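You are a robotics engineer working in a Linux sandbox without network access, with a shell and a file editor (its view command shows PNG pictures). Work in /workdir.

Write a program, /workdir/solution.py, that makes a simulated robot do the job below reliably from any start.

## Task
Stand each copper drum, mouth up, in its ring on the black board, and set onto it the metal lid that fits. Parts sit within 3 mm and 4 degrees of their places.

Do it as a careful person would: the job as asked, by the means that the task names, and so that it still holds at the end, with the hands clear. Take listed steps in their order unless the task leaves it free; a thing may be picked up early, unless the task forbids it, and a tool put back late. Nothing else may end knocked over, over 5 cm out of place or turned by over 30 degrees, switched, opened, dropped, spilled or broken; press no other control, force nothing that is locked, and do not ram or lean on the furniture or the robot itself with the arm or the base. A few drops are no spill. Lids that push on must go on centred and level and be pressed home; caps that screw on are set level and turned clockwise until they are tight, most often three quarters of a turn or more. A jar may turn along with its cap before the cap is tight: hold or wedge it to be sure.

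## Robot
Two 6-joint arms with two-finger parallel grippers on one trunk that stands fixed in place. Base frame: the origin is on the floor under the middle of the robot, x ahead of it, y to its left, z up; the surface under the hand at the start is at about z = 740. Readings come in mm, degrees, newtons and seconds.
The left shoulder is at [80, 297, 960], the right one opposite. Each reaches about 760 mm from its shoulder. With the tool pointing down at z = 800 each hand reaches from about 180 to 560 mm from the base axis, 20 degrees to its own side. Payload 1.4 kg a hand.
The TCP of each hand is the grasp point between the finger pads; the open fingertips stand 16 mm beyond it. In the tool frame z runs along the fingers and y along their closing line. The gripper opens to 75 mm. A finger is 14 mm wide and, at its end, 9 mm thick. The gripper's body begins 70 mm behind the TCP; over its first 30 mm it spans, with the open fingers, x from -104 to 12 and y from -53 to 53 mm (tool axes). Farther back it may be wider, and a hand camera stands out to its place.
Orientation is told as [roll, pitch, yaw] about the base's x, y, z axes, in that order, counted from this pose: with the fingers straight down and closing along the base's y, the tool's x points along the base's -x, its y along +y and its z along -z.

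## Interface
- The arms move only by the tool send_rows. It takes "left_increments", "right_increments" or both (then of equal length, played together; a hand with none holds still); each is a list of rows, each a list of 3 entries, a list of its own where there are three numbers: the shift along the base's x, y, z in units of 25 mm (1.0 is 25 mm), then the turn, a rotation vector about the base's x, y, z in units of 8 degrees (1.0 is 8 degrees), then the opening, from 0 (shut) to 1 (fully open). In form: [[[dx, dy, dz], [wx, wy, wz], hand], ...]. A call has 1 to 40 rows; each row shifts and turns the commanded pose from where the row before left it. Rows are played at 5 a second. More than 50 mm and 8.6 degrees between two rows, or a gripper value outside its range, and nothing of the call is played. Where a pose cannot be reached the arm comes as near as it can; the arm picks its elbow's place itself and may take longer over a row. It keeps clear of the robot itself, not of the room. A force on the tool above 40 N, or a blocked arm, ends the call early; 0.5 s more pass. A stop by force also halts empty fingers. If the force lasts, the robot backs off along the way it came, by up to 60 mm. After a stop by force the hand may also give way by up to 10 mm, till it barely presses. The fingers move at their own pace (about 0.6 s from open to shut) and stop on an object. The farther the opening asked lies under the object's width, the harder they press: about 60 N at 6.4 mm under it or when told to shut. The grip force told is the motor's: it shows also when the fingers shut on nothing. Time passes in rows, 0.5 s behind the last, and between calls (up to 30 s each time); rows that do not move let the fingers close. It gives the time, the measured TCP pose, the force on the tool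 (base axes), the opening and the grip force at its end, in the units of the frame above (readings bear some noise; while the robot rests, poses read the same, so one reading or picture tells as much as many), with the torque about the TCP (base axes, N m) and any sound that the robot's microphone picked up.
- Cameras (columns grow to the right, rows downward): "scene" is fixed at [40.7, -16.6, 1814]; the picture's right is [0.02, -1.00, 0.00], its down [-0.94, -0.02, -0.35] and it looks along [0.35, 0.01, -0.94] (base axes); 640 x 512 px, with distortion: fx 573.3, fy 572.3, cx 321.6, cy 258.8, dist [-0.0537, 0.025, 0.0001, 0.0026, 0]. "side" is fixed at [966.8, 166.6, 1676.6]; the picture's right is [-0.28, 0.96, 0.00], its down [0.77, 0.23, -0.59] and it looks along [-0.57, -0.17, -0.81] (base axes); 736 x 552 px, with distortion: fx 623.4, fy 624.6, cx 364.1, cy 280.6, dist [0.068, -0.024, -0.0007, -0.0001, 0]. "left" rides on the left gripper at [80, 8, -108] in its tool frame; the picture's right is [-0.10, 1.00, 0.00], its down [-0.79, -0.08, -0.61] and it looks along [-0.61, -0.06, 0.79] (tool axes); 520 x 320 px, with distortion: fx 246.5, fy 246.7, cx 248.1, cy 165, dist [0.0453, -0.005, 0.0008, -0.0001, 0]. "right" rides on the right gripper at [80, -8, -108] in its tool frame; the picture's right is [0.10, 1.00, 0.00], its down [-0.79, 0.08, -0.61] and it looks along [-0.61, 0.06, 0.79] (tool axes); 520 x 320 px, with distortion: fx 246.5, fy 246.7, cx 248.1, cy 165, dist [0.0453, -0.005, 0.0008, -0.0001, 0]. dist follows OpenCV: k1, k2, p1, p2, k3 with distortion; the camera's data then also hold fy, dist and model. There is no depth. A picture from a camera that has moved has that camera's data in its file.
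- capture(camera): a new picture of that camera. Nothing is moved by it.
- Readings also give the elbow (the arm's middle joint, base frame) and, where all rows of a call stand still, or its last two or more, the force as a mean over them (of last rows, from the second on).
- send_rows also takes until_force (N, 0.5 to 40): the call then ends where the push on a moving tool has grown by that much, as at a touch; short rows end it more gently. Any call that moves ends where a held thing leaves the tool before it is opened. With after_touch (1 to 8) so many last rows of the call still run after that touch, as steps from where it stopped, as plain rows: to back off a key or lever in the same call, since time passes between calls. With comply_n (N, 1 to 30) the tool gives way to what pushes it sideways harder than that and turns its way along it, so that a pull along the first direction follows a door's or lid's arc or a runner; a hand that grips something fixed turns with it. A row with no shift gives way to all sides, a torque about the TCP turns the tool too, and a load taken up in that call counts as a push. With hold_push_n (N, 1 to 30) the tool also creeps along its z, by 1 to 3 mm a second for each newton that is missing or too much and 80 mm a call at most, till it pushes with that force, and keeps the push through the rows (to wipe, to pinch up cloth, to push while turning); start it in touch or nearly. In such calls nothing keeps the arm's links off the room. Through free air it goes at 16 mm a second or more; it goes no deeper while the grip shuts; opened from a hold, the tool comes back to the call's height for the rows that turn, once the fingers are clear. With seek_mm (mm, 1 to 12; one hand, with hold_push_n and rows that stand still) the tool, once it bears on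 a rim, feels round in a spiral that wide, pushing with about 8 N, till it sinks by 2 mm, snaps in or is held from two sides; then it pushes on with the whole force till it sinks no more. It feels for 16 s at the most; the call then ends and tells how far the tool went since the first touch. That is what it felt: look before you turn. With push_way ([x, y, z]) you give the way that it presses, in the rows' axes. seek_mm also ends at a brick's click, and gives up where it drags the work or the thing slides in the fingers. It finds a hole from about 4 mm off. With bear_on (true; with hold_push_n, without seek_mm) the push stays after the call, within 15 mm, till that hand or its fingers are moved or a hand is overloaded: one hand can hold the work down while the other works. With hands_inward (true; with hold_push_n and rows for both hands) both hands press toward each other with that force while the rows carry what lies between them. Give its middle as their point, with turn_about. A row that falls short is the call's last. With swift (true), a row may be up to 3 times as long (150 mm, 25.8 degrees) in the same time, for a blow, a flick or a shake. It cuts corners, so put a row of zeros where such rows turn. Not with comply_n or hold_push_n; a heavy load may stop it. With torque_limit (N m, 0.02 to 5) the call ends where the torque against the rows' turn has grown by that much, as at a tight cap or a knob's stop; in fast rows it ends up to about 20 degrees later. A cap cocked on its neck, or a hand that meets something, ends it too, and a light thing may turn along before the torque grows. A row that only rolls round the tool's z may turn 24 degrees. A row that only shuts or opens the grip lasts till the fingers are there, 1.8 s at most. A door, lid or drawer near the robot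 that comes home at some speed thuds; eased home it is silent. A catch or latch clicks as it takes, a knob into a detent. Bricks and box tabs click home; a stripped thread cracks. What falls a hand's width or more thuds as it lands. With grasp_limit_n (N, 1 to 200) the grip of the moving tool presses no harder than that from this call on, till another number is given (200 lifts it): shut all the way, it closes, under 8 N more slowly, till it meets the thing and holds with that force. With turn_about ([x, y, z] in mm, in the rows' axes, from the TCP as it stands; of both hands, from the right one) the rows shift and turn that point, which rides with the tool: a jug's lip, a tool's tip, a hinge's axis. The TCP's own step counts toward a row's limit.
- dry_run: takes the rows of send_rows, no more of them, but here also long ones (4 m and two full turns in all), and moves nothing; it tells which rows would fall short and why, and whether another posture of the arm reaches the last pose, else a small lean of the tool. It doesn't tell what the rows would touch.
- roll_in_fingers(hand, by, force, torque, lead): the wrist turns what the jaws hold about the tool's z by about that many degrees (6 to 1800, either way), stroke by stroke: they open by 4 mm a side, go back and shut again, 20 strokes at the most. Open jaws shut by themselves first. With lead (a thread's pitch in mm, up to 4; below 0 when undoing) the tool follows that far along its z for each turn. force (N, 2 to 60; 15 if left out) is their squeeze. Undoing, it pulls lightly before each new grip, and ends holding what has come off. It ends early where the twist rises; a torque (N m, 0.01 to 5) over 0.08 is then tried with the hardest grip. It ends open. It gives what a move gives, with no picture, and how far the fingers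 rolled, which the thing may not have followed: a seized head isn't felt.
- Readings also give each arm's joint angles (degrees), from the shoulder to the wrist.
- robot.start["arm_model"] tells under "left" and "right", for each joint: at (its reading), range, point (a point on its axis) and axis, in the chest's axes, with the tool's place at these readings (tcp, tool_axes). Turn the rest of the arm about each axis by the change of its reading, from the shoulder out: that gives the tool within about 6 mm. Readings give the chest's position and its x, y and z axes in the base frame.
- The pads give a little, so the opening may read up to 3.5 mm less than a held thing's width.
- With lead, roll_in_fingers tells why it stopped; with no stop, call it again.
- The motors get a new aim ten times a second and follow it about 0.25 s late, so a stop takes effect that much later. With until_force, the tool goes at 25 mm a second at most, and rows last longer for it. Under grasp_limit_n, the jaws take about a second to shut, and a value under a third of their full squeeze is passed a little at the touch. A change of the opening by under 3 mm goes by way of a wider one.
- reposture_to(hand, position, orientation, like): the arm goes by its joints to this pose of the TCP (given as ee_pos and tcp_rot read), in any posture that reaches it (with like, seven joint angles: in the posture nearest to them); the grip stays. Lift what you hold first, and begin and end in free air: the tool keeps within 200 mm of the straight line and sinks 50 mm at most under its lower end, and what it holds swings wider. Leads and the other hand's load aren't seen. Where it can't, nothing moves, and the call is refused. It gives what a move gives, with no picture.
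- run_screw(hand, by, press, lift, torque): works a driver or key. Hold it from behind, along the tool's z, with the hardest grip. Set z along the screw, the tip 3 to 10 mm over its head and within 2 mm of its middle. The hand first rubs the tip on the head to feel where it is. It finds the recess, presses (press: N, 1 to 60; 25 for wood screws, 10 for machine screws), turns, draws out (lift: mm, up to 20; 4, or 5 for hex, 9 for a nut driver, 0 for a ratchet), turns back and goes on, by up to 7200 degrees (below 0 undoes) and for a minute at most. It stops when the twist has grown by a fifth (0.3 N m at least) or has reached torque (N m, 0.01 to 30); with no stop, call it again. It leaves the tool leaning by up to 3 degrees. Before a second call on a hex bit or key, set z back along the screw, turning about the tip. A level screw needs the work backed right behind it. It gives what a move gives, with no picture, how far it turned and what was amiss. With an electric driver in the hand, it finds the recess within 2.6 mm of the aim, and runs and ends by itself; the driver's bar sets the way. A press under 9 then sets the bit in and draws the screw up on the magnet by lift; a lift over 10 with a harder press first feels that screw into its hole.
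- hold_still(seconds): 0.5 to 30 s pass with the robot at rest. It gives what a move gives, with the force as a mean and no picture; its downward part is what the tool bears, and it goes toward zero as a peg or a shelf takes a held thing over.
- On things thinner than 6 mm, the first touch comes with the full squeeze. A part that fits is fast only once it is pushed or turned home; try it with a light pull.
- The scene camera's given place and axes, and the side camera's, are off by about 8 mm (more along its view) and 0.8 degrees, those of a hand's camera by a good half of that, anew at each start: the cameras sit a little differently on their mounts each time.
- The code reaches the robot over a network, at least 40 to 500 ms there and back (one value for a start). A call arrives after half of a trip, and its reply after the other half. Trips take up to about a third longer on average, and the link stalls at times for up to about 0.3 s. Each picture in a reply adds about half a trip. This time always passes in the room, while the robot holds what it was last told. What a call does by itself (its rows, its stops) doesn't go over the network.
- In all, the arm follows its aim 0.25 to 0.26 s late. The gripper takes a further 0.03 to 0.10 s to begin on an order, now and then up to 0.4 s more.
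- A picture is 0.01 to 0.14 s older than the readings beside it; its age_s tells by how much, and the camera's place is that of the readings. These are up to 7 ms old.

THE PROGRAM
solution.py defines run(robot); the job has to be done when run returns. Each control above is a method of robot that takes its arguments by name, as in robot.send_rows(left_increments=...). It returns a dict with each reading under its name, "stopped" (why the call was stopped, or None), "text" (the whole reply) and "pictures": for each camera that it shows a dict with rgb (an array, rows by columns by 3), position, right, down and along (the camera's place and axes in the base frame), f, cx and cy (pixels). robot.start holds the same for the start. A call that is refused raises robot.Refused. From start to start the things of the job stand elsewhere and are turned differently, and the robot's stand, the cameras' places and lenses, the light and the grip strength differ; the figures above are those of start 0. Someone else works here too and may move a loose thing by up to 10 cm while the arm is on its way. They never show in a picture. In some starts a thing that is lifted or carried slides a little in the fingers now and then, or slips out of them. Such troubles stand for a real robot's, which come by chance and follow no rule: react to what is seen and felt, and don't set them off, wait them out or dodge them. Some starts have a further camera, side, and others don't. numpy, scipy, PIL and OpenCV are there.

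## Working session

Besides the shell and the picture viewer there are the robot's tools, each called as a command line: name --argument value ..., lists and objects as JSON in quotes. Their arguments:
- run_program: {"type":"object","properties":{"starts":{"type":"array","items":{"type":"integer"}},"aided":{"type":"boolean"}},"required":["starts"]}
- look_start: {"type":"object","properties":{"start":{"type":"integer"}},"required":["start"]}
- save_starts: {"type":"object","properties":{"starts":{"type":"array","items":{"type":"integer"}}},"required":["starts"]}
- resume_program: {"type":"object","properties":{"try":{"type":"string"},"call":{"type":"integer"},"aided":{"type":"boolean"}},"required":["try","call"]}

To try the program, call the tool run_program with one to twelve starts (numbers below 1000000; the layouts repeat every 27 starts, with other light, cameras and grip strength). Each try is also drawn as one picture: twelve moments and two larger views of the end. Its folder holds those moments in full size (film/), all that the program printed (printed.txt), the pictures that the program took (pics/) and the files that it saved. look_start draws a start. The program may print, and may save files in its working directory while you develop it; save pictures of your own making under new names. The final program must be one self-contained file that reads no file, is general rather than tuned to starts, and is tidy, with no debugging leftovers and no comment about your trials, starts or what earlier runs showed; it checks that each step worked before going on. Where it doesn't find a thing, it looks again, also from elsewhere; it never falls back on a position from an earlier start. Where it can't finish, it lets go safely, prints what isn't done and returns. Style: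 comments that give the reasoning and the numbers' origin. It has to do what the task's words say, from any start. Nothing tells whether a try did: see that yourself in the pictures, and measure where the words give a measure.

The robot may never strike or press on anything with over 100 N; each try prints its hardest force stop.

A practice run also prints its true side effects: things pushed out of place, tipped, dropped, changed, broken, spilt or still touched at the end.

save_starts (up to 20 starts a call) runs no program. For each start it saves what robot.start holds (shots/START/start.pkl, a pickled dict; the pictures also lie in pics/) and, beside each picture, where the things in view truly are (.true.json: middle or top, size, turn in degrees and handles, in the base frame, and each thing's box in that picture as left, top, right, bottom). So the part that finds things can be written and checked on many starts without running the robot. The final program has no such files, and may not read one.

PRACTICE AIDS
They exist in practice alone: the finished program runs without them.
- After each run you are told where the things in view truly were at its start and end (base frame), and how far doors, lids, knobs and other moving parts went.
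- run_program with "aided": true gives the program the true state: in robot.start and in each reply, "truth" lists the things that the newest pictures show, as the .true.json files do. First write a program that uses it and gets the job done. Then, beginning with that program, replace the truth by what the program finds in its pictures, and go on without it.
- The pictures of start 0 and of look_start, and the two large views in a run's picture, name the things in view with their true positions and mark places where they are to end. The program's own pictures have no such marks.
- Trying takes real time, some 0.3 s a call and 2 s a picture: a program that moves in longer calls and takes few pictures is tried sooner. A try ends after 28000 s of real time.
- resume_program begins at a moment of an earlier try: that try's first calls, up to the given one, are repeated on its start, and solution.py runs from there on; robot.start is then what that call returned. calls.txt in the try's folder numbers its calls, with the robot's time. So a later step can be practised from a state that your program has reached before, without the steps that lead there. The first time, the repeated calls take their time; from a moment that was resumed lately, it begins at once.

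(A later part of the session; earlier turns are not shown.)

```bash
cd /workdir && cat src/e_job.py; cat dev/hook.py
```

```text
# ---------------------------------------------------------------- choosing grasps

GRIP_DEPTH = 4.0                                 # of the TCP under a drum's rim: deeper, the fingers' broad backs meet it
WALL_OPENING, KNOB_OPENING = 40.0, 56.0          # 12 mm or more of play at either side of a wall or a knob
APPROACH = 60.0                                  # a part is first looked at from this far back along the fingers
LEANS = (0, 8, -8, 14, -14, 20, -20, 25, 30, 35, 40, 45, 50)    # of the fingers, about their closing line
EASY_LEANS = LEANS[:7]                           # leaning more, the camera sees too little of the seat
PLINTH_FRONT, PLINTH_HALF_WIDTH = 195.0, 420.0   # the plate that carries the arms, with 25 mm to spare


@dataclass
class Plan:
    arm: Arm
    grasp: np.ndarray                            # the tool's pose in the part's frame
    pick_yaw: float                              # how the part's frame is turned when taken ...
    put_yaw: float                               # ... and when set down; the parts are round, so any will do
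    end: np.ndarray                              # where it is set down
    cost: float


def spun(frame, yaw):
    """The pose of a round thing, turned about its own axis to this yaw."""
    return pose(frame[:3, 3], swing(UP, frame[:3, 2]) @ turn(np.asarray(yaw, float)[..., None] * UP))


def backed(tool, distance):
    return tool @ pose((0, 0, -distance))


def working_opening(part):
    return WALL_OPENING if part.is_drum else KNOB_OPENING


def grasps(part, leans):
    """Tool poses in the part's frame, with their leans. The fingers close level, across the wall or the knob."""
    if not part.is_drum:
        return [(pose((0, 0, KNOB_MIDDLE), turn([0, -lean, 0]) @ TOOL_DOWN), lean) for lean in leans]
    # A finger is wider on the side away from the camera; its width lies centred on the curved wall.
    return [(pose((0.22 * lean - 8.5, side * (part.radius - WALL_INSET), part.height - GRIP_DEPTH),
                  turn([0, -lean, 0]) @ TOOL_DOWN), lean) for lean in leans if lean >= 0 for side in (-1, 1)]


def crowding(tools, opening, tubes):
    """The cost of having a hand at these poses among other things; infinite where it would touch one."""
    fingers = [(x, side * (opening / 2 + thickness), z) for side in (-1, 1)
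               for x, thickness, z in ((0, 9, 16), (7, 9, 0), (-24, 9, 3), (7, 14, -30), (-38, 14, -10), (7, 24, -55))]
    body = grid([-104, -46, 12], [-53, 0, 53], [-70])
    camera = grid([65, 105], [-28, 0, 28], [-88, -128])         # a box round the camera's stated place
    points = carry_points(tools, np.vstack([fingers, body, camera]))
    room = points[..., 2] - TABLE_Z
    for tube in tubes:
        room = np.minimum(room, tube.clearance(points))
    on_plinth = (points[..., 0] < PLINTH_FRONT) & (np.abs(points[..., 1]) < PLINTH_HALF_WIDTH) & (points[..., 2] < 930)
    room = np.where(on_plinth, 0, room).min(-1)
    return np.where(room > 2.0, np.maximum(0, 16.0 - room) ** 2 / 8.0, np.inf)


def awkwardness(arm, part, tools, tubes):
    """The cost of taking or leaving a part with the tool at these poses, with the way in and the lift."""
    cost = crowding(tools, working_opening(part), tubes) + arm.strain(tools)
    cost += 0.25 * (arm.strain(shifted(tools, 40.0 * UP)) + arm.strain(backed(tools, APPROACH)))
    for tried_arm, tried in part.tried:                         # what did not work is not simply repeated
        cost += 10.0 * (tried_arm is arm) * (np.linalg.norm(difference(tools, tried), axis=-1) < 25.0)
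    return cost


def plan_move(scene, part, start, end, leans, to_seat):
    """The easiest way to take a part from one pose to another in one grasp, or None."""
    options = grasps(part, leans)
    frames, yaws = np.array([grasp for grasp, _ in options]), np.arange(-180, 180, 10.0)
    tubes, best = scene.obstacles(part), None
    lean_cost = np.array([lean ** 2 / 40.0 for _, lean in options])
    for arm in scene.arms:
        taking, leaving = (awkwardness(arm, part, spun(place, yaws)[None] @ frames[:, None], tubes)
                           + (((yaws - arm.chain.bearing(place[:3, 3]) + 180) % 360 - 180) / 70.0) ** 2
                           for place in (start, end))
        if to_seat:
            # The camera sees widest to its sides: turned square to the board, it sees the other rings.
            leaving += (np.maximum(0, np.abs(yaws) - 10) / 12.0) ** 2
        total = taking.min(1) + leaving.min(1) + lean_cost
        index = total.argmin()
        if np.isfinite(total[index]) and (best is None or total[index] < best.cost):
            best = Plan(arm, frames[index], yaws[taking[index].argmin()], yaws[leaving[index].argmin()], end, total[index])
    return best


def free_spots(scene, part):
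    """Spots beyond or beside the board, well within the arms' reach, where the part has 15 mm of room."""
    spots = grid(np.arange(320, 570, 15), np.arange(-560, 460, 15), [TABLE_Z])
    return spots[(scene.room(spots, part) > part.radius + 15.0) & (spots[:, 0] > scene.board[0, 3])]


def plan_relay(scene, part, seat):
    """For a part that no one grasp brings home: a move to a free spot from which it can be seated, or None."""
    spots = pose(free_spots(scene, part))
    far = [np.linalg.norm(spots[:, :2, 3] - min((arm.chain.foot for arm in scene.arms),
                                                key=lambda foot: np.linalg.norm(place[:2, 3] - foot)), axis=1)
           for place in (seat, part.pose)]
    # An upright hand reaches about 440 mm from its shoulder with ease, a leaning one 560.
    rim = part.radius if part.is_drum else 0.0
    awkward = np.maximum(0, far[0] - rim - 440) + 0.5 * np.maximum(0, far[1] - 560) + 0.1 * apart(spots, part.pose)
    tried = [part.pose]
    for spot in spots[np.argsort(awkward)]:
        if len(tried) < 10 and all(apart(spot, other) > 45.0 for other in tried):
            tried.append(spot)
            plan = (plan_move(scene, part, spot, seat, EASY_LEANS, True)
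                    and plan_move(scene, part, part.pose, spot, LEANS, False))
            if plan:
                return plan
    return None


# ---------------------------------------------------------------- the job

PATIENCE = 10                                    # attempts at one part before it is left


class Job:
    def __init__(self, robot):
        self.robot = robot
        self.arms = [Arm(robot, side) for side in ("left", "right")]
        self.scene = Scene(robot, self.arms)
        self.held = None                         # (arm, part, the part's pose in the tool's frame)

    def pick(self, part, plan):
        """From the approach, steer the fingers round the part by sight, shut them and lift it a little."""
        arm, start, back = plan.arm, spun(part.pose, plan.pick_yaw), APPROACH
        slack = CLOSE_UP if part.pose[2, 3] < TABLE_Z + 1.0 else IN_HAND
        for looks in range(8):
            match = self.scene.see(arm.look(), part, start, slack)
            note("  see", part.name, round(match.score, 2), round(match.share, 2), match.count, difference(match.pose, start))
            if match.share < 0.55:
                part.mirages.append(part.pose)
                part.pose = None
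                raise Trouble(f"the {part.name} is not where it was seen")
            steady = looks > 0 and apart(match.pose, start) < 4.0
            start = spun(match.pose, plan.pick_yaw)
            grasp = start @ plan.grasp
            miss = (inverse(grasp) @ arm.tool)[:3, 3]
            note("  miss", miss)
            if np.abs(miss).max() < 2.0 + 0.3 * looks:
                break
            if not np.isfinite(awkwardness(arm, part, grasp, self.scene.obstacles(part))):
                part.pose = shifted(part.pose, (start - part.pose)[:3, 3] * [1, 1, 0])
                raise Trouble(f"the {part.name} stands where this grasp does not fit")
            # 28 mm back, the fingertips are still over the part. They go on only when two looks agree.
            back = 0.0 if steady or back == 0.0 else 28.0
            arm.opening = working_opening(part)
            arm.settle(backed(grasp, back), within=2.0)
        else:
            raise Trouble(f"the hand does not get into place at the {part.name}")
        self.held = (arm, part, inverse(arm.tool) @ start)
        arm.grip(0.0)
        note("  shut", arm.width)
        arm.load = (part.weight, carry_points(self.held[2], 0.4 * part.height * UP[None])[0])
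        if not self.gripping():
            raise Trouble(f"the fingers shut on nothing at the {part.name}")
        arm.move(arm.within_reach(shifted(arm.tool, 30.0 * UP)), 10.0)
        self.check_hold(arm.look())

    def gripping(self):
        """Shut on nothing, the jaws read under 0.3 mm; on a drum's wall 2.7 or more, on a knob about 31."""
        arm, part, _ = self.held
        return arm.load is not None and arm.width > (1.2 if part.is_drum else KNOB_RADIUS / 2)

    def check_hold(self, view):
        """Measure the held part anew and return its pose; it may have slid in the fingers, or out of them."""
        arm, part, in_hand = self.held
        match = self.scene.see(view, part, arm.tool @ in_hand, IN_HAND)
        note("  held", round(match.score, 2), round(match.share, 2), match.count, arm.width, difference(match.pose, arm.tool @ in_hand), "tcp in part", (inverse(match.pose) @ arm.tool)[:3, 3])
        if match.share < 0.5 or not self.gripping():
            raise Trouble(f"the {part.name} is not to be seen in the hand")
        self.held = (arm, part, inverse(arm.tool) @ match.pose)
        return match.pose

    def carry(self, end, hover):
        """Bring the held part to `hover` over a pose, passing 25 mm over whatever stands near its way."""
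        arm, part, in_hand = self.held
        goal = arm.within_reach(shifted(end, hover * UP) @ inverse(in_hand))
        track = arm.chain.forward(arm.route(goal, False) + arm.zero) @ in_hand
        tops = [tube.frame[2, 3] + tube.top for tube in self.scene.tubes(part)
                if apart(track, tube.frame).min() < tube.outer + part.radius + 30.0]
        above_underside = (arm.tool - arm.tool @ in_hand)[2, 3]
        arm.travel(goal, max(tops + [TABLE_Z + BOARD_HEIGHT]) + 25.0 + above_underside, 30.0)

    def tool_for(self, held, seat, height):
        """The tool pose that holds the part square over the seat, at a height."""
        wanted = pose(seat[:3, 3] + height * seat[:3, 2], swing(held[:3, 2], seat[:3, 2]) @ held[:3, :3])
        return wanted @ inverse(held) @ self.held[0].tool

    def lower(self):
        """Let the held part down until something bears it: the soft arm then stays 6 mm short, pressing some 5 N."""
        arm = self.held[0]
        goal = arm.tool
        while arm.tool[2, 3] < goal[2, 3] + 6.0 and goal[2, 3] > TABLE_Z + 20.0:
            goal = shifted(goal, -4.0 * UP)
            arm.move(goal, 4.0, free=False)

    def let_go(self, opening):
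        arm = self.held[0]
        arm.relax()
        arm.grip(opening)
        self.held = None
        arm.move(arm.within_reach(backed(arm.tool, 40.0)), 10.0)

    def put_down(self, spot):
        """Set the held part on the table."""
        arm, part, _ = self.held
        self.carry(spot, 25.0)
        arm.settle(self.tool_for(self.check_hold(arm.look()), spot, 3.0), 8.0, within=3.0, free=False)
        self.lower()
        part.pose = pose(spot[:3, 3])
        self.let_go(working_opening(part))

    def seat_part(self, plan):
        """Line the held part up over its seat, lower it, and let go once it is seen to be home and centred."""
        arm, part, _ = self.held
        seat, board = self.scene.seat(part), self.scene.board
        # A ring is a funnel that opens 4 mm wider than the wall; a lid's plug has about half that play.
        depth, hover, play = (RING_TOP - RING_FLOOR, 24.0, 2.0) if part.is_drum else (PLUG_HEIGHT, 11.0, 1.0)
        self.carry(spun(plan.end, plan.put_yaw), hover + 22.0)
        height = hover
        for looks in range(16):
            view = arm.look()
            held = self.check_hold(view)
            board = self.scene.see_board(view, board, part, held)
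            offset = (inverse(board @ seat) @ held)[:3, 3]
            aside, tilt = np.hypot(*offset[:2]), angle_between(held[:3, 2], board[:3, 2])
            note("  OFFSET", offset, round(tilt, 1), "height", height)
            leeway = 0.12 * looks                # the arm's friction sets a limit to how well it can do
            centred = aside < 1.0 + leeway
            if height < 0 and offset[2] < 2.0 and centred:
                break
            if offset[2] < depth - 2.0:
                ready, waiting = centred, 3.0
            else:
                ready, waiting = aside < play + leeway and tilt < 2.0 + leeway and offset[2] < hover + 6.0, hover
            if ready:
                height = -3.0 - 3.0 * leeway     # under the seat, so that the soft arm presses lightly
                arm.move(self.tool_for(held, board @ seat, height), 5.0, free=False)
            else:
                height = waiting
                arm.settle(self.tool_for(held, board @ seat, height), 8.0, 0.8 * play, free=height == hover)
        else:
            raise Trouble(f"the {part.name} does not go home")
        part.pose = self.scene.board @ inverse(board) @ held
        self.let_go(18.0 if part.is_drum else 44.0)             # 6 mm a side: the next drum is close
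        self.scene.inspect(arm, part, board)

    def transfer(self, part):
        """One attempt to bring a part to its seat, or to a spot from which that can be done."""
        seat = self.scene.board @ self.scene.seat(part)
        plan = plan_move(self.scene, part, part.pose, seat, EASY_LEANS, True) or plan_relay(self.scene, part, seat)
        if plan is None:
            raise Trouble(f"no hand reaches the {part.name}")
        arm, grasp = plan.arm, spun(part.pose, plan.pick_yaw) @ plan.grasp
        note("PLAN", part.name, arm.side, part.pose[:3, 3], plan.grasp[:3, 3], "lean", round(np.degrees(np.arcsin(plan.grasp[0, 2]))), plan.pick_yaw, plan.put_yaw, round(plan.cost, 1), plan.end[:3, 3], plan.end is seat)
        part.tried.append((arm, grasp))
        arm.travel(backed(grasp, APPROACH), CLEAR_HEIGHT)
        if np.linalg.norm(part.pose[:3, 3] - seat[:3, 3]) < 10.0:           # it may have fallen right into its place
            self.scene.inspect(arm, part, self.scene.board)
            if part.seated:
                return
        self.pick(part, plan)
        if plan.end is seat:
            self.seat_part(plan)
        else:
            self.put_down(spun(plan.end, plan.put_yaw))

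    def free_hand(self):
        """After a trouble: set down on the table what the hand still holds, and open it."""
        arm, part, in_hand = self.held
        if self.gripping():
            held = arm.tool @ in_hand
            spots = pose(free_spots(self.scene, part), swing(held[:3, 2], UP) @ held[:3, :3])
            cost = awkwardness(arm, part, spots @ inverse(in_hand), self.scene.obstacles(part)) + 0.1 * apart(spots, held)
            if np.isfinite(cost).any() and self.attempt(self.put_down, spots[cost.argmin()]):
                return
        if self.held and self.gripping():
            self.attempt(self.lower)
        part.pose = None
        if self.held:
            self.let_go(working_opening(part))

    def attempt(self, step, *arguments):
        try:
            step(*arguments)
            return True
        except (Trouble, self.robot.Refused) as trouble:
            print(f"A step did not work: {trouble}.")
            return False

    def clear_away(self):
        """Leave both hands empty and parked, whatever went before."""
        for _ in range(3):
            if self.held:
                self.attempt(self.free_hand)
        for arm in self.arms:
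            if not any(self.attempt(park, arm) for _ in range(3)):
                raise Trouble(f"the {arm.side} arm does not get clear")

    def next_part(self):
        """The drums, then their lids; but first whatever has landed on top of other things."""
        waiting = [part for part in self.scene.parts
                   if not part.seated and part.pose is not None and part.attempts < PATIENCE
                   and (part.is_drum or self.scene.drums[part.size].seated)]
        return max(waiting, key=lambda part: max(part.pose[2, 3], TABLE_Z + 3.0), default=None)

    def work(self):
        self.clear_away()
        self.scene.get_bearings()
        while True:
            self.scene.survey()
            part = self.next_part()
            if part is None:
                return
            part.attempts += 1
            self.attempt(self.transfer, part)
            self.clear_away()


def run(robot):
    job = Job(robot)
    if not job.attempt(job.work):
        job.attempt(job.clear_away)
    left = [part.name for part in job.scene.parts if not part.seated]
    print("Not in place: " + ", ".join(left) + "." if left else "All drums stand in their rings with their lids on.")


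# ======== development only
import pickle, time as _t
np.set_printoptions(suppress=True, linewidth=200, precision=1)
_REC = None
def note(*a):
    print(f"[{_REC.n:3d} p{_REC.pic:3d}]" if _REC else "", *[round(float(x), 2) if isinstance(x, (float, np.floating)) else x for x in a])
class _Rec:
    def __init__(s, r): s.r, s.start, s.Refused, s.log, s.n, s.pic = r, r.start, r.Refused, [], 0, 0; s.keep('start', {}, r.start)
    def keep(s, k, kw, out):
        o = dict(out); o['pictures'] = {c: {a: b for a, b in p.items() if a != 'rgb'} for c, p in out['pictures'].items()}; s.log.append((k, kw, o))
    def __getattr__(s, k):
        def f(**kw):
            out = getattr(s.r, k)(**kw); s.n += 1; s.pic += k == 'capture'; s.keep(k, kw, out)
            if out.get('stopped'): note('STOPPED', out['stopped'])
            extra = [x for x in out if 'sound' in x or 'heard' in x or 'short' in x]
            if extra: note('EXTRA', {x: out[x] for x in extra})
            return out
        return f
_move = Arm.move
def _mv(self, goal, *a, **k):
    t0 = self.tool; _move(self, goal, *a, **k)
    note('      mv', self.side[0], goal[:3, 3], 'len', np.linalg.norm(goal[:3, 3] - t0[:3, 3]), 'err', difference(self.tool, goal), 'F', _REC.log[-1][2].get(self.side + '_wrist_force'))
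Arm.move = _mv
_PLAYS = []
_play = Arm.play
def _pl(self, aims, *a, **k):
    j0, a0 = self.joints.copy(), self.aim.copy()
    try: return _play(self, aims, *a, **k)
    finally: _PLAYS.append((self.side, _REC.n, j0, a0, np.array(aims), self.joints.copy(), self.width, self.load, self.sag(self.joints), self.leads.copy()))
Arm.play = _pl
_run = run
def run(robot):
    global _REC
    _REC = _Rec(robot); t = _t.process_time()
    try: _run(_REC)
    finally:
        print('cpu', _t.process_time() - t)
        if type(robot).__name__ != 'Replay': pickle.dump(_REC.log, open('log.pkl', 'wb')); pickle.dump(_PLAYS, open('plays.pkl', 'wb'))
```

```bash
cd /workdir && cat dev/t1.py && cat dev/evals.py && cat dev/brief.sh && cat dev/ed.py && ls runs && (OMP_NUM_THREADS=1 timeout 550 python3 dev/t1.py 0 8 2>&1 | tail -40)
```

```text
import sys;sys.path.insert(0,'/workdir/dev')
from sol import *
from v0 import start,truth
import time
np.set_printoptions(suppress=True,linewidth=200,precision=1)
parts=[Part(k,s) for k in('drum','lid') for s in range(3)];BE=board_edges()
for i in range(int(sys.argv[1]),int(sys.argv[2])):
    s=start(i);th=truth(i)
    for cam in('scene','side'):
        t=time.time();p=s['pictures'][cam];v=View(p,stated_placement(p))
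        g=grid(np.arange(240,520,5),np.arange(-420,260,5),span(12,4))
        m=v.find(BE,pose(np.c_[g[:,:2],0*g[:,0]+740],turn(g[:,2:]*UP)),[20,20,12,1,1,5],ring_tubes(np.eye(4))[:0],width=4)
        o=f'{i:2d} {cam:5s} {v.tint[0]:.2f} {v.tint[2]:.2f} B{m[0].pose[:3,3]} {difference(m[0].pose,np.eye(4))[5]:.1f} {m[0].score:.2f} |'
        fr=pose(grid(np.arange(220,780,4),np.arange(-800,560,4),[740]))
        for q in parts:
            M=v.find(q.edges,fr,[10,10,8,1.5,1.5,1],keep=4);c=np.array(th[f'{SIZES[q.size]} sample {q.kind}']['centre'][:2])
            good=[m.score for m in M if np.linalg.norm(m.pose[:2,3]-c)<35];bad=[m.score for m in M if np.linalg.norm(m.pose[:2,3]-c)>=35]
            o+=f' {max(good+[0]):.2f}/{max(bad+[0]):.2f}'
        print(o,round(time.time()-t,1),flush=True)
"""pretend the newest seated part is lost: does the askew search find it?"""
import sys, pickle, time; sys.path.insert(0, '/workdir/dev')
import sol; from sol import *
import ov
sol.note = lambda *a: None
class R: start = {'pictures': {}}
for r in sys.argv[1:]:
    done = set(); o = r[-6:]
    for f in pickle.load(open(r + '/fixed.pkl', 'rb')):
        sc = Scene(R, []); sc.board = f['board']
        for p in sc.parts: p.pose, p.seated = f['parts'][p.name]
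        for p in sc.parts:
            if p.seated and p.name not in done and 'scene' in f['file']:
                done.add(p.name); v = ov.view_of(f); true = p.pose; c = v.fit(p.edges, true, true, ON_TABLE, sc.tubes(p)); p.seated = False; t = time.process_time()
                M = sc.search(v, p, [p], True); near = [m.score for m in M if apart(m.pose, true) < 8]; far = [m.score for m in M if apart(m.pose, true) >= 8]
                o += f' | {p.name[0]}{p.kind[0]} {c.score:.2f} {max(near + [0]):.2f}/{max(far + [0]):.2f} {time.process_time() - t:.0f}s'; p.seated = True
                for m in sorted((m for m in M if apart(m.pose, true) >= 8 and m.score > .6), key=lambda m: -m.score)[:2]:
                    q = min((x for x in sc.parts if x.pose is not None), key=lambda x: apart(x.pose, m.pose)); tl = angle_between(m.pose[:3, 2], UP)
                    o += f'\n      false {m.score:.2f} n {m.count} near {q.name} {(m.pose - q.pose)[:3, 3]} z {m.pose[2, 3] - 740:.0f} tilt {tl:.0f} low {m.pose[2, 3] - 740 - p.radius * np.sin(np.radians(tl)):.0f}\n'
    print(o, flush=True)
#!/bin/sh
# brief.sh RUN... : the events of runs
for r in "$@"; do echo "== $r"; grep -E "PLAN|did not work|STOPPED|INSPECT|calibrated|mount|Not in place|All drums|Traceback|Error|EXTRA" $r/printed.txt | cut -c1-170; done
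def sub(path, old, new, count=1):
    path = '/workdir/src/' + path; s = open(path).read(); assert s.count(old) >= 1, (path, old); open(path, 'w').write(s.replace(old, new, count))
003_start0
004_start5
005_start5
006_start0
007_start5
008_start0
008_start5
009_start0
010_start1
010_start5
011_start2
011_start3
011_start4
011_start6
011_start7
011_start8
 0 scene 1.08 0.81 B[347.4 -15.3 747.7] 0.0 0.94 | 0.55/0.42 0.70/0.21 0.94/0.43 0.94/0.35 0.71/0.44 0.94/0.44 3.6
 0 side  1.08 0.83 B[327.9 -23.  739.9] -0.3 0.87 | 0.88/0.40 0.87/0.42 0.93/0.38 0.94/0.44 0.94/0.47 0.94/0.45 3.8
 1 scene 1.09 0.84 B[ 386.3 -124.9  754.4] 0.2 0.95 | 0.00/0.53 0.92/0.34 0.94/0.38 0.94/0.39 0.64/0.43 0.94/0.42 3.8
 1 side  1.09 0.82 B[ 368.1 -122.7  748.2] 0.3 0.91 | 0.00/0.34 0.66/0.43 0.66/0.40 0.90/0.50 0.94/0.54 0.94/0.47 3.8
 2 scene 1.12 0.81 B[ 376.6 -136.3  754.3] -0.1 0.94 | 0.65/0.48 0.87/0.31 0.92/0.49 0.94/0.32 0.00/0.49 0.94/0.44 4.1
 2 side  1.11 0.83 B[ 373.9 -131.3  735.1] 0.2 0.88 | 0.69/0.29 0.71/0.36 0.83/0.24 0.90/0.40 0.94/0.44 0.94/0.47 4.0
 3 scene 1.08 0.85 B[354.4  13.6 739.6] 0.5 0.94 | 0.52/0.46 0.87/0.50 0.90/0.39 0.94/0.41 0.86/0.51 0.94/0.49 4.0
 3 side  1.06 0.86 B[371.6  25.8 728.5] -0.3 0.91 | 0.93/0.38 0.90/0.18 0.76/0.32 0.93/0.58 0.93/0.52 0.94/0.47 3.8
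 4 scene 1.10 0.83 B[ 365.  -195.4  728.8] 0.1 0.95 | 0.52/0.25 0.92/0.39 0.94/0.41 0.94/0.34 0.71/0.46 0.94/0.44 4.2
 4 side  1.07 0.83 B[ 375.7 -191.9  745.7] -0.4 0.56 | 0.48/0.26 0.72/0.41 0.00/0.33 0.82/0.44 0.94/0.44 0.94/0.37 4.0
 5 scene 1.09 0.83 B[ 349.5 -232.   740.7] 0.2 0.95 | 0.93/0.55 0.90/0.38 0.92/0.37 0.94/0.52 0.73/0.44 0.94/0.44 3.9
 5 side  1.06 0.85 B[ 340.7 -219.8  741.9] 0.0 0.74 | 0.90/0.00 0.00/0.23 0.70/0.42 0.89/0.58 0.92/0.44 0.80/0.46 4.0
 6 scene 1.07 0.89 B[ 289.4 -197.4  742. ] -0.4 0.95 | 0.94/0.54 0.94/0.36 0.92/0.45 0.94/0.50 0.83/0.44 0.94/0.44 4.1
 6 side  1.05 0.90 B[ 305.2 -207.8  745.9] -0.1 0.19 | 0.33/0.27 0.43/0.45 0.67/0.30 0.48/0.30 0.94/0.37 0.94/0.25 4.0
 7 scene 1.09 0.84 B[ 352.  -227.9  741.6] 0.4 0.94 | 0.00/0.48 0.88/0.32 0.92/0.30 0.94/0.41 0.00/0.47 0.94/0.44 4.0
 7 side  1.11 0.81 B[ 339.1 -243.4  742.2] 0.2 0.90 | 0.81/0.44 0.69/0.48 0.81/0.58 0.94/0.48 0.94/0.46 0.94/0.45 4.1
```

```bash
cd /workdir && for r in runs/011_start2 runs/011_start3 runs/011_start4; do echo == $r; grep -E "PLAN|OFFSET|INSPECT|did not" $r/printed.txt | cut -c1-150; done
```

```text
== runs/011_start2
[ 33 p 13] PLAN small drum left [411.9 159.2 740. ] [-8.5 44.5 48. ] lean 0 -20.0 -10.0 0.2 [381.2  -3.4 748. ] True
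[ 46 p 18]   OFFSET [ 0.3  0.1 47.3] 0.5 height 24.0
[ 48 p 19]   OFFSET [-0.2  0.4 23.9] 0.2 height 24.0
[ 50 p 20]   OFFSET [-0.8  0.3  0.2] 0.1 height -3.36
[ 54 p 21]   INSPECT small drum 0.84 [ 0.1 -0.  -0.6] 0.1 at [381.2  -3.4 748. ]
[ 58 p 22] PLAN medium drum left [657.4 110.1 740. ] [-0.8 51.5 56. ] lean 35 10.0 -30.0 32.3 [380. 130. 740.] False
A step did not work: the medium drum is not where it was seen.
[ 71 p 26] PLAN medium drum left [657.2 109.8 740. ] [ -0.8 -51.5  56. ] lean 35 -50.0 -40.0 32.4 [380. 130. 740.] False
[ 97 p 32] PLAN medium drum right [380. 130. 740.] [ -8.5 -51.5  56. ] lean 0 -40.0 10.0 2.2 [ 379.8 -128.   748. ] True
A step did not work: the medium drum is not where it was seen.
[104 p 34] PLAN medium drum left [451.  193.8 740. ] [-8.5 51.5 56. ] lean 0 -20.0 40.0 8.1 [ 379.8 -128.   748. ] True
A step did not work: the medium drum is not to be seen in the hand.
[124 p 39] PLAN medium drum left [457.1 194.7 740. ] [-8.5 51.5 56. ] lean 0 10.0 40.0 8.3 [ 379.8 -128.   748. ] True
[138 p 44]   OFFSET [-0.7  3.  46.2] 1.0 height 24.0
[143 p 45]   OFFSET [-1.6  2.7 22.4] 1.6 height 24.0
[147 p 46]   OFFSET [-2.6 -0.1 23.4] 0.3 height 24.0
[149 p 47]   OFFSET [-1.1 -0.2 25. ] 0.3 height 24.0
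[151 p 48]   OFFSET [ 2.   1.1 -0.2] 0.4 height -4.08
[154 p 49]   OFFSET [2.4 1.3 4.4] 0.4 height 3.0
[156 p 50]   OFFSET [1.4 0.4 2.8] 0.4 height 3.0
[158 p 51]   OFFSET [ 1.3 -0.9  0.9] 0.5 height -5.16
[162 p 52]   INSPECT medium drum 0.93 [ 0.9 -0.2 -0.6] 0.1 at [ 379.8 -128.   748. ]
[166 p 53] PLAN large drum right [548.5 -73.9 740. ] [ -8.5 -59.5  64. ] lean 0 -60.0 10.0 1.5 [ 378.3 -266.6  748. ] True
[180 p 58]   OFFSET [ 1.7 -4.2 44.7] 0.9 height 24.0
[185 p 59]   OFFSET [ 5.4 -1.6 24.8] 1.1 height 24.0
[190 p 60]   OFFSET [-0.3 -0.8 22.9] 0.2 height 24.0
[192 p 61]   OFFSET [ 1.7 -0.4  0.1] 0.1 height -3.72
[195 p 62]   OFFSET [ 1.9 -0.7  2.7] 0.4 height 3.0
[198 p 63]   OFFSET [ 2.  -0.6  3. ] 0.5 height 3.0
[200 p 64]   OFFSET [ 1.7 -0.8  2.8] 0.4 height 3.0
[203 p 65]   OFFSET [ 1.8 -0.8  2.8] 0.4 height 3.0
[206 p 66]   OFFSET [ 1.7 -0.7  2.4] 0.3 height 3.0
[208 p 67]   OFFSET [ 1.8 -0.4  0.5] 0.5 height -5.88
[212 p 68]   INSPECT large drum 0.73 [ 1.2 -0.4 -0.2] 0.5 at [ 378.3 -266.6  748. ]
[216 p 69] PLAN large lid right [ 575.4 -396.6  740. ] [ 0.  0. 41.] lean -8 100.0 10.0 4.3 [ 379.  -266.9  809. ] True
A step did not work: the right arm stopped in row 1 (right hand): the held thing left the tool; the commanded pose is now the measured one.
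[237 p 74] PLAN large lid right [ 574.2 -393.6  740. ] [ 0.  0. 41.] lean -8 -120.0 10.0 4.2 [ 379.  -266.9  809. ] True
[253 p 79]   OFFSET [ 5.3  0.5 33.4] 0.8 height 11.0
[258 p 80]   OFFSET [ 0.3  0.1 12.9] 0.3 height 11.0
[260 p 81]   OFFSET [3.7 0.2 7.1] 1.7 height -3.36
[265 p 82]   OFFSET [ 2.6  1.4 10.4] 0.5 height 11.0
[270 p 83]   OFFSET [ 2.4  1.4 10.9] 0.3 height 11.0
[275 p 84]   OFFSET [-0.   0.7 10.8] 0.3 height 11.0
[277 p 85]   OFFSET [0.1 0.4 2.5] 0.4 height -4.8
[279 p 86]   OFFSET [-0.1  0.3  2.5] 0.2 height -5.16
[281 p 87]   OFFSET [-0.3  0.2  2.3] 0.2 height -5.52
[283 p 88]   OFFSET [-0.5 -0.1  2.3] 0.1 height -5.88
[285 p 89]   OFFSET [-0.7 -0.2  2.2] 0.2 height -6.24
[287 p 90]   OFFSET [-0.7 -0.2  2. ] 0.1 height -6.6
[289 p 91]   OFFSET [-0.8 -0.2  2.1] 0.2 height -6.96
[291 p 92]   OFFSET [-1.  -0.2  2. ] 0.3 height -7.32
[295 p 93]   INSPECT large lid 0.92 [-0.9 -0.3  2.4] 0.7 at [ 379.  -266.9  809. ]
[299 p 94] PLAN medium lid right [ 417.9 -507.2  740. ] [ 0.  0. 41.] lean 0 -30.0 10.0 0.1 [ 380.3 -128.1  801. ] True
A step did not work: the right arm stopped in row 9 (right hand): the held thing left the tool; the commanded pose is now the measured one.
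[316 p 99] PLAN medium lid right [ 424.7 -499.   740. ] [ 0.  0. 41.] lean 0 0.0 10.0 0.2 [ 380.3 -128.1  801. ] True
[330 p104]   OFFSET [ 1.4 -0.3 32. ] 0.2 height 11.0
[335 p105]   OFFSET [ 3.   0.8 12.2] 0.7 height 11.0
[340 p106]   OFFSET [ 0.5  0.7 11.7] 0.2 height 11.0
[342 p107]   OFFSET [-1.5 -0.2  1.2] 0.3 height -3.72
[345 p108]   OFFSET [0.3 0.1 3.8] 0.2 height 3.0
[347 p109]   OFFSET [-0.2 -0.3  1.4] 0.1 height -4.44
[351 p110]   INSPECT medium lid 0.93 [-0.2 -0.4  1.2] 0.5 at [ 380.3 -128.1  801. ]
[355 p111] PLAN small lid right [ 535.6 -215.9  740. ] [ 0.  0. 41.] lean 8 10.0 10.0 1.8 [381.2  -3.4 793. ] True
[370 p116]   OFFSET [ 1.2 -0.6 31.4] 0.5 height 11.0
[375 p117]   OFFSET [ 1.4  0.7 10.3] 0.5 height 11.0
[380 p118]   OFFSET [-1.1 -0.8 10.6] 0.5 height 11.0
[382 p119]   OFFSET [-0.   0.1 10.1] 0.1 height 11.0
[384 p120]   OFFSET [0.6 0.8 0.4] 0.5 height -4.08
[388 p121]   INSPECT small lid 0.92 [0.4 0.7 0.6] 0.3 at [381.2  -3.4 793. ]
== runs/011_start3
[ 33 p 13] PLAN small drum left [386.5 361.2 740. ] [ -8.5 -44.5  48. ] lean 0 10.0 -10.0 0.1 [364.5 138.2 748. ] True
[ 46 p 18]   OFFSET [ 1.4  0.9 45.9] 0.6 height 24.0
[ 50 p 19]   OFFSET [-1.3  0.2 23.2] 0.2 height 24.0
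[ 52 p 20]   OFFSET [ 0.7 -1.2  0.4] 0.5 height -3.36
[ 54 p 21]   OFFSET [-0.6 -0.3  1.1] 0.2 height 3.0
[ 56 p 22]   OFFSET [ 1.4 -1.5  0.2] 0.4 height -4.08
[ 58 p 23]   OFFSET [ 0.4 -0.4  1.7] 0.1 height 3.0
[ 60 p 24]   OFFSET [ 1.9 -1.   0. ] 0.4 height -4.8
[ 62 p 25]   OFFSET [-1.3  0.2  1.1] 0.2 height 3.0
[ 64 p 26]   OFFSET [ 1.4 -1.5  0.2] 0.4 height -5.52
[ 67 p 27]   OFFSET [-0.5 -1.1  2.3] 0.3 height 3.0
[ 69 p 28]   OFFSET [ 1.2 -1.5  0.2] 0.3 height -6.24
[ 73 p 29]   INSPECT small drum 0.9 [ 1.5 -1.5 -0.7] 0.1 at [364.5 138.2 748. ]
[ 77 p 30] PLAN medium drum left [530.4 216.3 740. ] [ -8.5 -51.5  56. ] lean 0 -50.0 -10.0 0.6 [363.4  13.7 748. ] True
[ 96 p 35]   OFFSET [ 1.9 -0.8 47.2] 0.5 height 24.0
[101 p 36]   OFFSET [-0.3 -0.3 20.9] 0.9 height 24.0
[103 p 37]   OFFSET [ 0.5 -1.6  0.6] 0.2 height -3.36
[106 p 38]   OFFSET [-0.3  1.   1.5] 0.3 height 3.0
[108 p 39]   OFFSET [ 0.2 -0.5  0.9] 0.6 height -4.08
[112 p 40]   INSPECT medium drum 0.89 [ 1.2  0.  -0.1] 0.3 at [363.4  13.7 748. ]
[116 p 41] PLAN large drum left [554.7  90.1 740. ] [-8.5 59.5 64. ] lean 0 60.0 40.0 9.5 [ 362.2 -124.9  748. ] True
[135 p 47]   OFFSET [-2.   8.6 40.4] 2.4 height 24.0
[139 p 48]   OFFSET [ 0.8 -0.2 23.8] 0.1 height 24.0
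[141 p 49]   OFFSET [-0.9  1.   0.6] 0.1 height -3.36
[144 p 50]   OFFSET [ 0.7 -1.   5.8] 0.9 height 3.0
[146 p 51]   OFFSET [-1.2 -0.1 -0.1] 0.6 height -4.08
[150 p 52]   INSPECT large drum 0.82 [-0.7 -0.3 -0.9] 0.4 at [ 362.2 -124.9  748. ]
[154 p 53] PLAN large lid right [ 545.4 -342.1  740. ] [ 0.  0. 41.] lean 0 80.0 10.0 1.6 [ 361.7 -125.1  809. ] True
A step did not work: the large lid is not where it was seen.
[161 p 55] PLAN large lid right [ 555.1 -292.6  740. ] [ 0.  0. 41.] lean 0 -90.0 10.0 1.9 [ 361.7 -125.1  809. ] True
[178 p 60]   OFFSET [ 3.8  0.2 37.5] 0.3 height 11.0
[181 p 61]   OFFSET [ 0.5  0.9 10. ] 0.3 height 11.0
[183 p 62]   OFFSET [1.3 1.9 9.2] 0.4 height -3.36
[188 p 63]   OFFSET [0.1 0.9 7.7] 0.1 height 11.0
[190 p 64]   OFFSET [-0.1  0.   2.9] 0.2 height -4.08
[192 p 65]   OFFSET [-0.2 -0.1  2.9] 0.2 height -4.44
[194 p 66]   OFFSET [-0.2  0.1  2.4] 0.2 height -4.8
[196 p 67]   OFFSET [-0.2 -0.   2.4] 0.3 height -5.16
[198 p 68]   OFFSET [-0.2  0.   2.1] 0.4 height -5.52
[200 p 69]   OFFSET [-0.3 -0.2  2.6] 0.5 height -5.88
[202 p 70]   OFFSET [-0.3 -0.   2.5] 0.4 height -6.24
[204 p 71]   OFFSET [-0.1  0.2  2.1] 0.4 height -6.6
[206 p 72]   OFFSET [-0.2  0.1  2.2] 0.5 height -6.96
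[208 p 73]   OFFSET [-0.1  0.2  2.1] 0.4 height -7.32
[210 p 74]   OFFSET [-0.2  0.   2.4] 0.5 height -7.68
[212 p 75]   OFFSET [-0.2  0.2  2. ] 0.5 height -8.04
A step did not work: the large lid does not go home.
[228 p 77] PLAN large lid right [ 440. -290.  740.] [ 0.  0. 41.] lean 0 0.0 10.0 0.1 [ 361.7 -125.1  809. ] True
[243 p 82]   OFFSET [ 2.  -1.3 36.8] 0.1 height 11.0
[247 p 83]   OFFSET [0.2 1.  8.9] 0.2 height 11.0
[249 p 84]   OFFSET [-0.8  0.8  2. ] 0.2 height -3.36
[251 p 85]   OFFSET [-0.9  0.8  1.9] 0.2 height -3.72
[255 p 86]   INSPECT large lid 0.92 [-0.8  0.6  2. ] 0.2 at [ 361.7 -125.1  809. ]
[259 p 87] PLAN medium lid right [ 333.9 -372.   740. ] [ 0.  0. 41.] lean 0 -10.0 10.0 0.4 [364.1  13.7 801. ] True
[276 p 92]   OFFSET [ 2.6 -1.3 27.8] 0.1 height 11.0
[281 p 93]   OFFSET [ 1.6  0.6 11. ] 0.2 height 11.0
[284 p 94]   OFFSET [ 0.1 -0.2 11.1] 0.1 height 11.0
[286 p 95]   OFFSET [0.9 0.7 2.3] 0.2 height -3.72
[288 p 96]   OFFSET [0.9 0.8 1.2] 0.4 height -4.08
[292 p 97]   INSPECT medium lid 0.92 [0.8 0.7 1.1] 0.0 at [364.1  13.7 801. ]
[296 p 98] PLAN small lid right [546.3 -97.9 740. ] [ 0.  0. 41.] lean 20 40.0 30.0 14.5 [365.4 137.4 793. ] True
[313 p103]   OFFSET [ 0.9 -2.7 27.9] 0.6 height 11.0
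[318 p104]   OFFSET [-2.6 -1.2  9.5] 0.6 height 11.0
[323 p105]   OFFSET [-1.9  0.5 10.6] 0.2 height 11.0
[327 p106]   OFFSET [ 0.3  0.8 11.4] 0.3 height 11.0
[329 p107]   OFFSET [ 0.3 -0.2  0.8] 0.4 height -4.08
[333 p108]   INSPECT small lid 0.87 [ 0.4 -0.4  0.6] 0.7 at [365.4 137.4 793. ]
== runs/011_start4
[ 33 p 13] PLAN small drum left [367.8 171.8 740. ] [-8.5 44.5 48. ] lean 0 -20.0 -10.0 0.3 [371.1 -72.1 748. ] True
[ 46 p 18]   OFFSET [ 1.9  2.3 44.4] 0.6 height 24.0
[ 48 p 19]   OFFSET [-0.1  0.3 24.1] 0.5 height 24.0
[ 50 p 20]   OFFSET [-0.4 -0.2  0.5] 0.2 height -3.36
[ 54 p 21]   INSPECT small drum 0.86 [ 0.7 -0.7 -0.7] 0.1 at [371.1 -72.1 748. ]
[ 58 p 22] PLAN medium drum left [563.9  94.3 740. ] [-8.5 51.5 56. ] lean 0 70.0 -40.0 1.8 [380.  70. 740.] False
[ 93 p 30] PLAN medium drum right [380.  70. 740.] [ -8.5 -51.5  56. ] lean 0 0.0 10.0 0.5 [ 371.4 -196.7  748. ] True
[111 p 35]   OFFSET [ 0.2 -2.5 45.5] 0.8 height 24.0
[114 p 36]   OFFSET [ 0.1 -1.9 23.3] 0.4 height 24.0
[116 p 37]   OFFSET [ 1.1 -0.2 -0.2] 0.1 height -3.36
[120 p 38]   INSPECT medium drum 0.86 [ 1.3 -0.4 -0.5] 0.2 at [ 371.4 -196.7  748. ]
[124 p 39] PLAN large drum right [ 540.8 -136.2  740. ] [ -8.5 -59.5  64. ] lean 0 -30.0 -10.0 0.6 [ 371.7 -335.3  748. ] True
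[141 p 44]   OFFSET [ 6.  -1.8 43.9] 0.4 height 24.0
[143 p 45]   OFFSET [ 1. -2. 24.] 0.6 height 24.0
[145 p 46]   OFFSET [-0.6 -1.6 23.9] 0.3 height 24.0
[147 p 47]   OFFSET [-0.6 -2.2 -0. ] 0.5 height -3.72
[150 p 48]   OFFSET [ 0.2 -1.7  2.9] 0.4 height 3.0
[152 p 49]   OFFSET [ 0.2 -0.9  2.7] 0.6 height 3.0
[154 p 50]   OFFSET [ 1.4 -1.  -0.2] 0.5 height -4.8
[157 p 51]   OFFSET [ 2.8 -1.8  3.8] 0.7 height 3.0
[160 p 52]   OFFSET [ 2.9 -1.7  3.9] 1.0 height 3.0
[163 p 53]   OFFSET [ 1.7 -1.2  3.9] 0.5 height 3.0
[165 p 54]   OFFSET [ 1.5 -1.1  4. ] 0.4 height 3.0
[167 p 55]   OFFSET [ 0.1 -1.5  0.8] 0.2 height -6.6
[171 p 56]   INSPECT large drum 0.7 [ 0.4 -0.7 -0.4] 0.2 at [ 371.7 -335.3  748. ]
[175 p 57] PLAN large lid right [ 523.4 -490.4  740. ] [ 0.  0. 41.] lean 0 -120.0 -10.0 2.0 [ 372.  -335.8  809. ] True
[188 p 62]   OFFSET [ 1.2  0.5 33.6] 0.9 height 11.0
[193 p 63]   OFFSET [-0.6  0.9 11.4] 0.2 height 11.0
[198 p 64]   OFFSET [ 1.8 -0.7 11.5] 0.4 height 11.0
[201 p 65]   OFFSET [ 0.5 -0.7 11.2] 0.2 height 11.0
[203 p 66]   OFFSET [ 3.2 -1.4  6.7] 3.0 height -4.08
[208 p 67]   OFFSET [ 0.8 -0.3  9.8] 0.4 height 11.0
[210 p 68]   OFFSET [ 3.4 -0.8  7.2] 2.3 height -4.8
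[214 p 69]   OFFSET [ 1.1 -0.1 10.2] 0.2 height 11.0
[216 p 70]   OFFSET [ 3.3 -0.8  6.8] 2.7 height -5.52
[221 p 71]   OFFSET [ 2.6 -0.7 10.4] 0.6 height 11.0
[223 p 72]   OFFSET [-0.3 -0.4 11.2] 0.2 height 11.0
[225 p 73]   OFFSET [ 0.6 -0.4  2.6] 0.3 height -6.6
[227 p 74]   OFFSET [ 0.6 -0.3  2.3] 0.1 height -6.96
[229 p 75]   OFFSET [ 0.6 -0.3  2.3] 0.1 height -7.32
[231 p 76]   OFFSET [ 0.6 -0.3  2.5] 0.2 height -7.68
[233 p 77]   OFFSET [ 0.6 -0.2  2.2] 0.0 height -8.04
A step did not work: the large lid does not go home.
[244 p 79] PLAN large lid right [ 373.1 -335.8  807.4] [ 0.  0. 41.] lean 0 -10.0 -10.0 0.0 [ 372.  -335.8  809. ] True
[246 p 80]   INSPECT large lid 0.93 [ 0.7 -0.1  2.4] 0.1 at [ 372.  -335.8  809. ]
[249 p 81] PLAN medium lid right [ 341.1 -467.   740. ] [ 0.  0. 41.] lean 0 -30.0 10.0 0.0 [ 372.2 -196.9  801. ] True
[263 p 86]   OFFSET [ 1.2  0.6 33.1] 0.4 height 11.0
[268 p 87]   OFFSET [ 2.5  0.1 11. ] 0.2 height 11.0
[270 p 88]   OFFSET [ 0.2 -0.4 10.7] 0.1 height 11.0
[272 p 89]   OFFSET [-0.6 -0.4  1.2] 0.5 height -3.72
[276 p 90]   INSPECT medium lid 0.93 [-0.6 -0.5  0.7] 0.2 at [ 372.2 -196.9  801. ]
[280 p 91] PLAN small lid right [ 528.4 -282.7  740. ] [ 0.  0. 41.] lean 0 -50.0 10.0 0.8 [371.6 -72.5 793. ] True
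[297 p 96]   OFFSET [-0.2  0.5 30. ] 0.4 height 11.0
[302 p 97]   OFFSET [-0.2  0.6 12. ] 0.3 height 11.0
[304 p 98]   OFFSET [0.1 0.4 0.6] 0.5 height -3.36
[308 p 99]   INSPECT small lid 0.92 [0.1 0.3 0.5] 0.2 at [371.6 -72.5 793. ]
```

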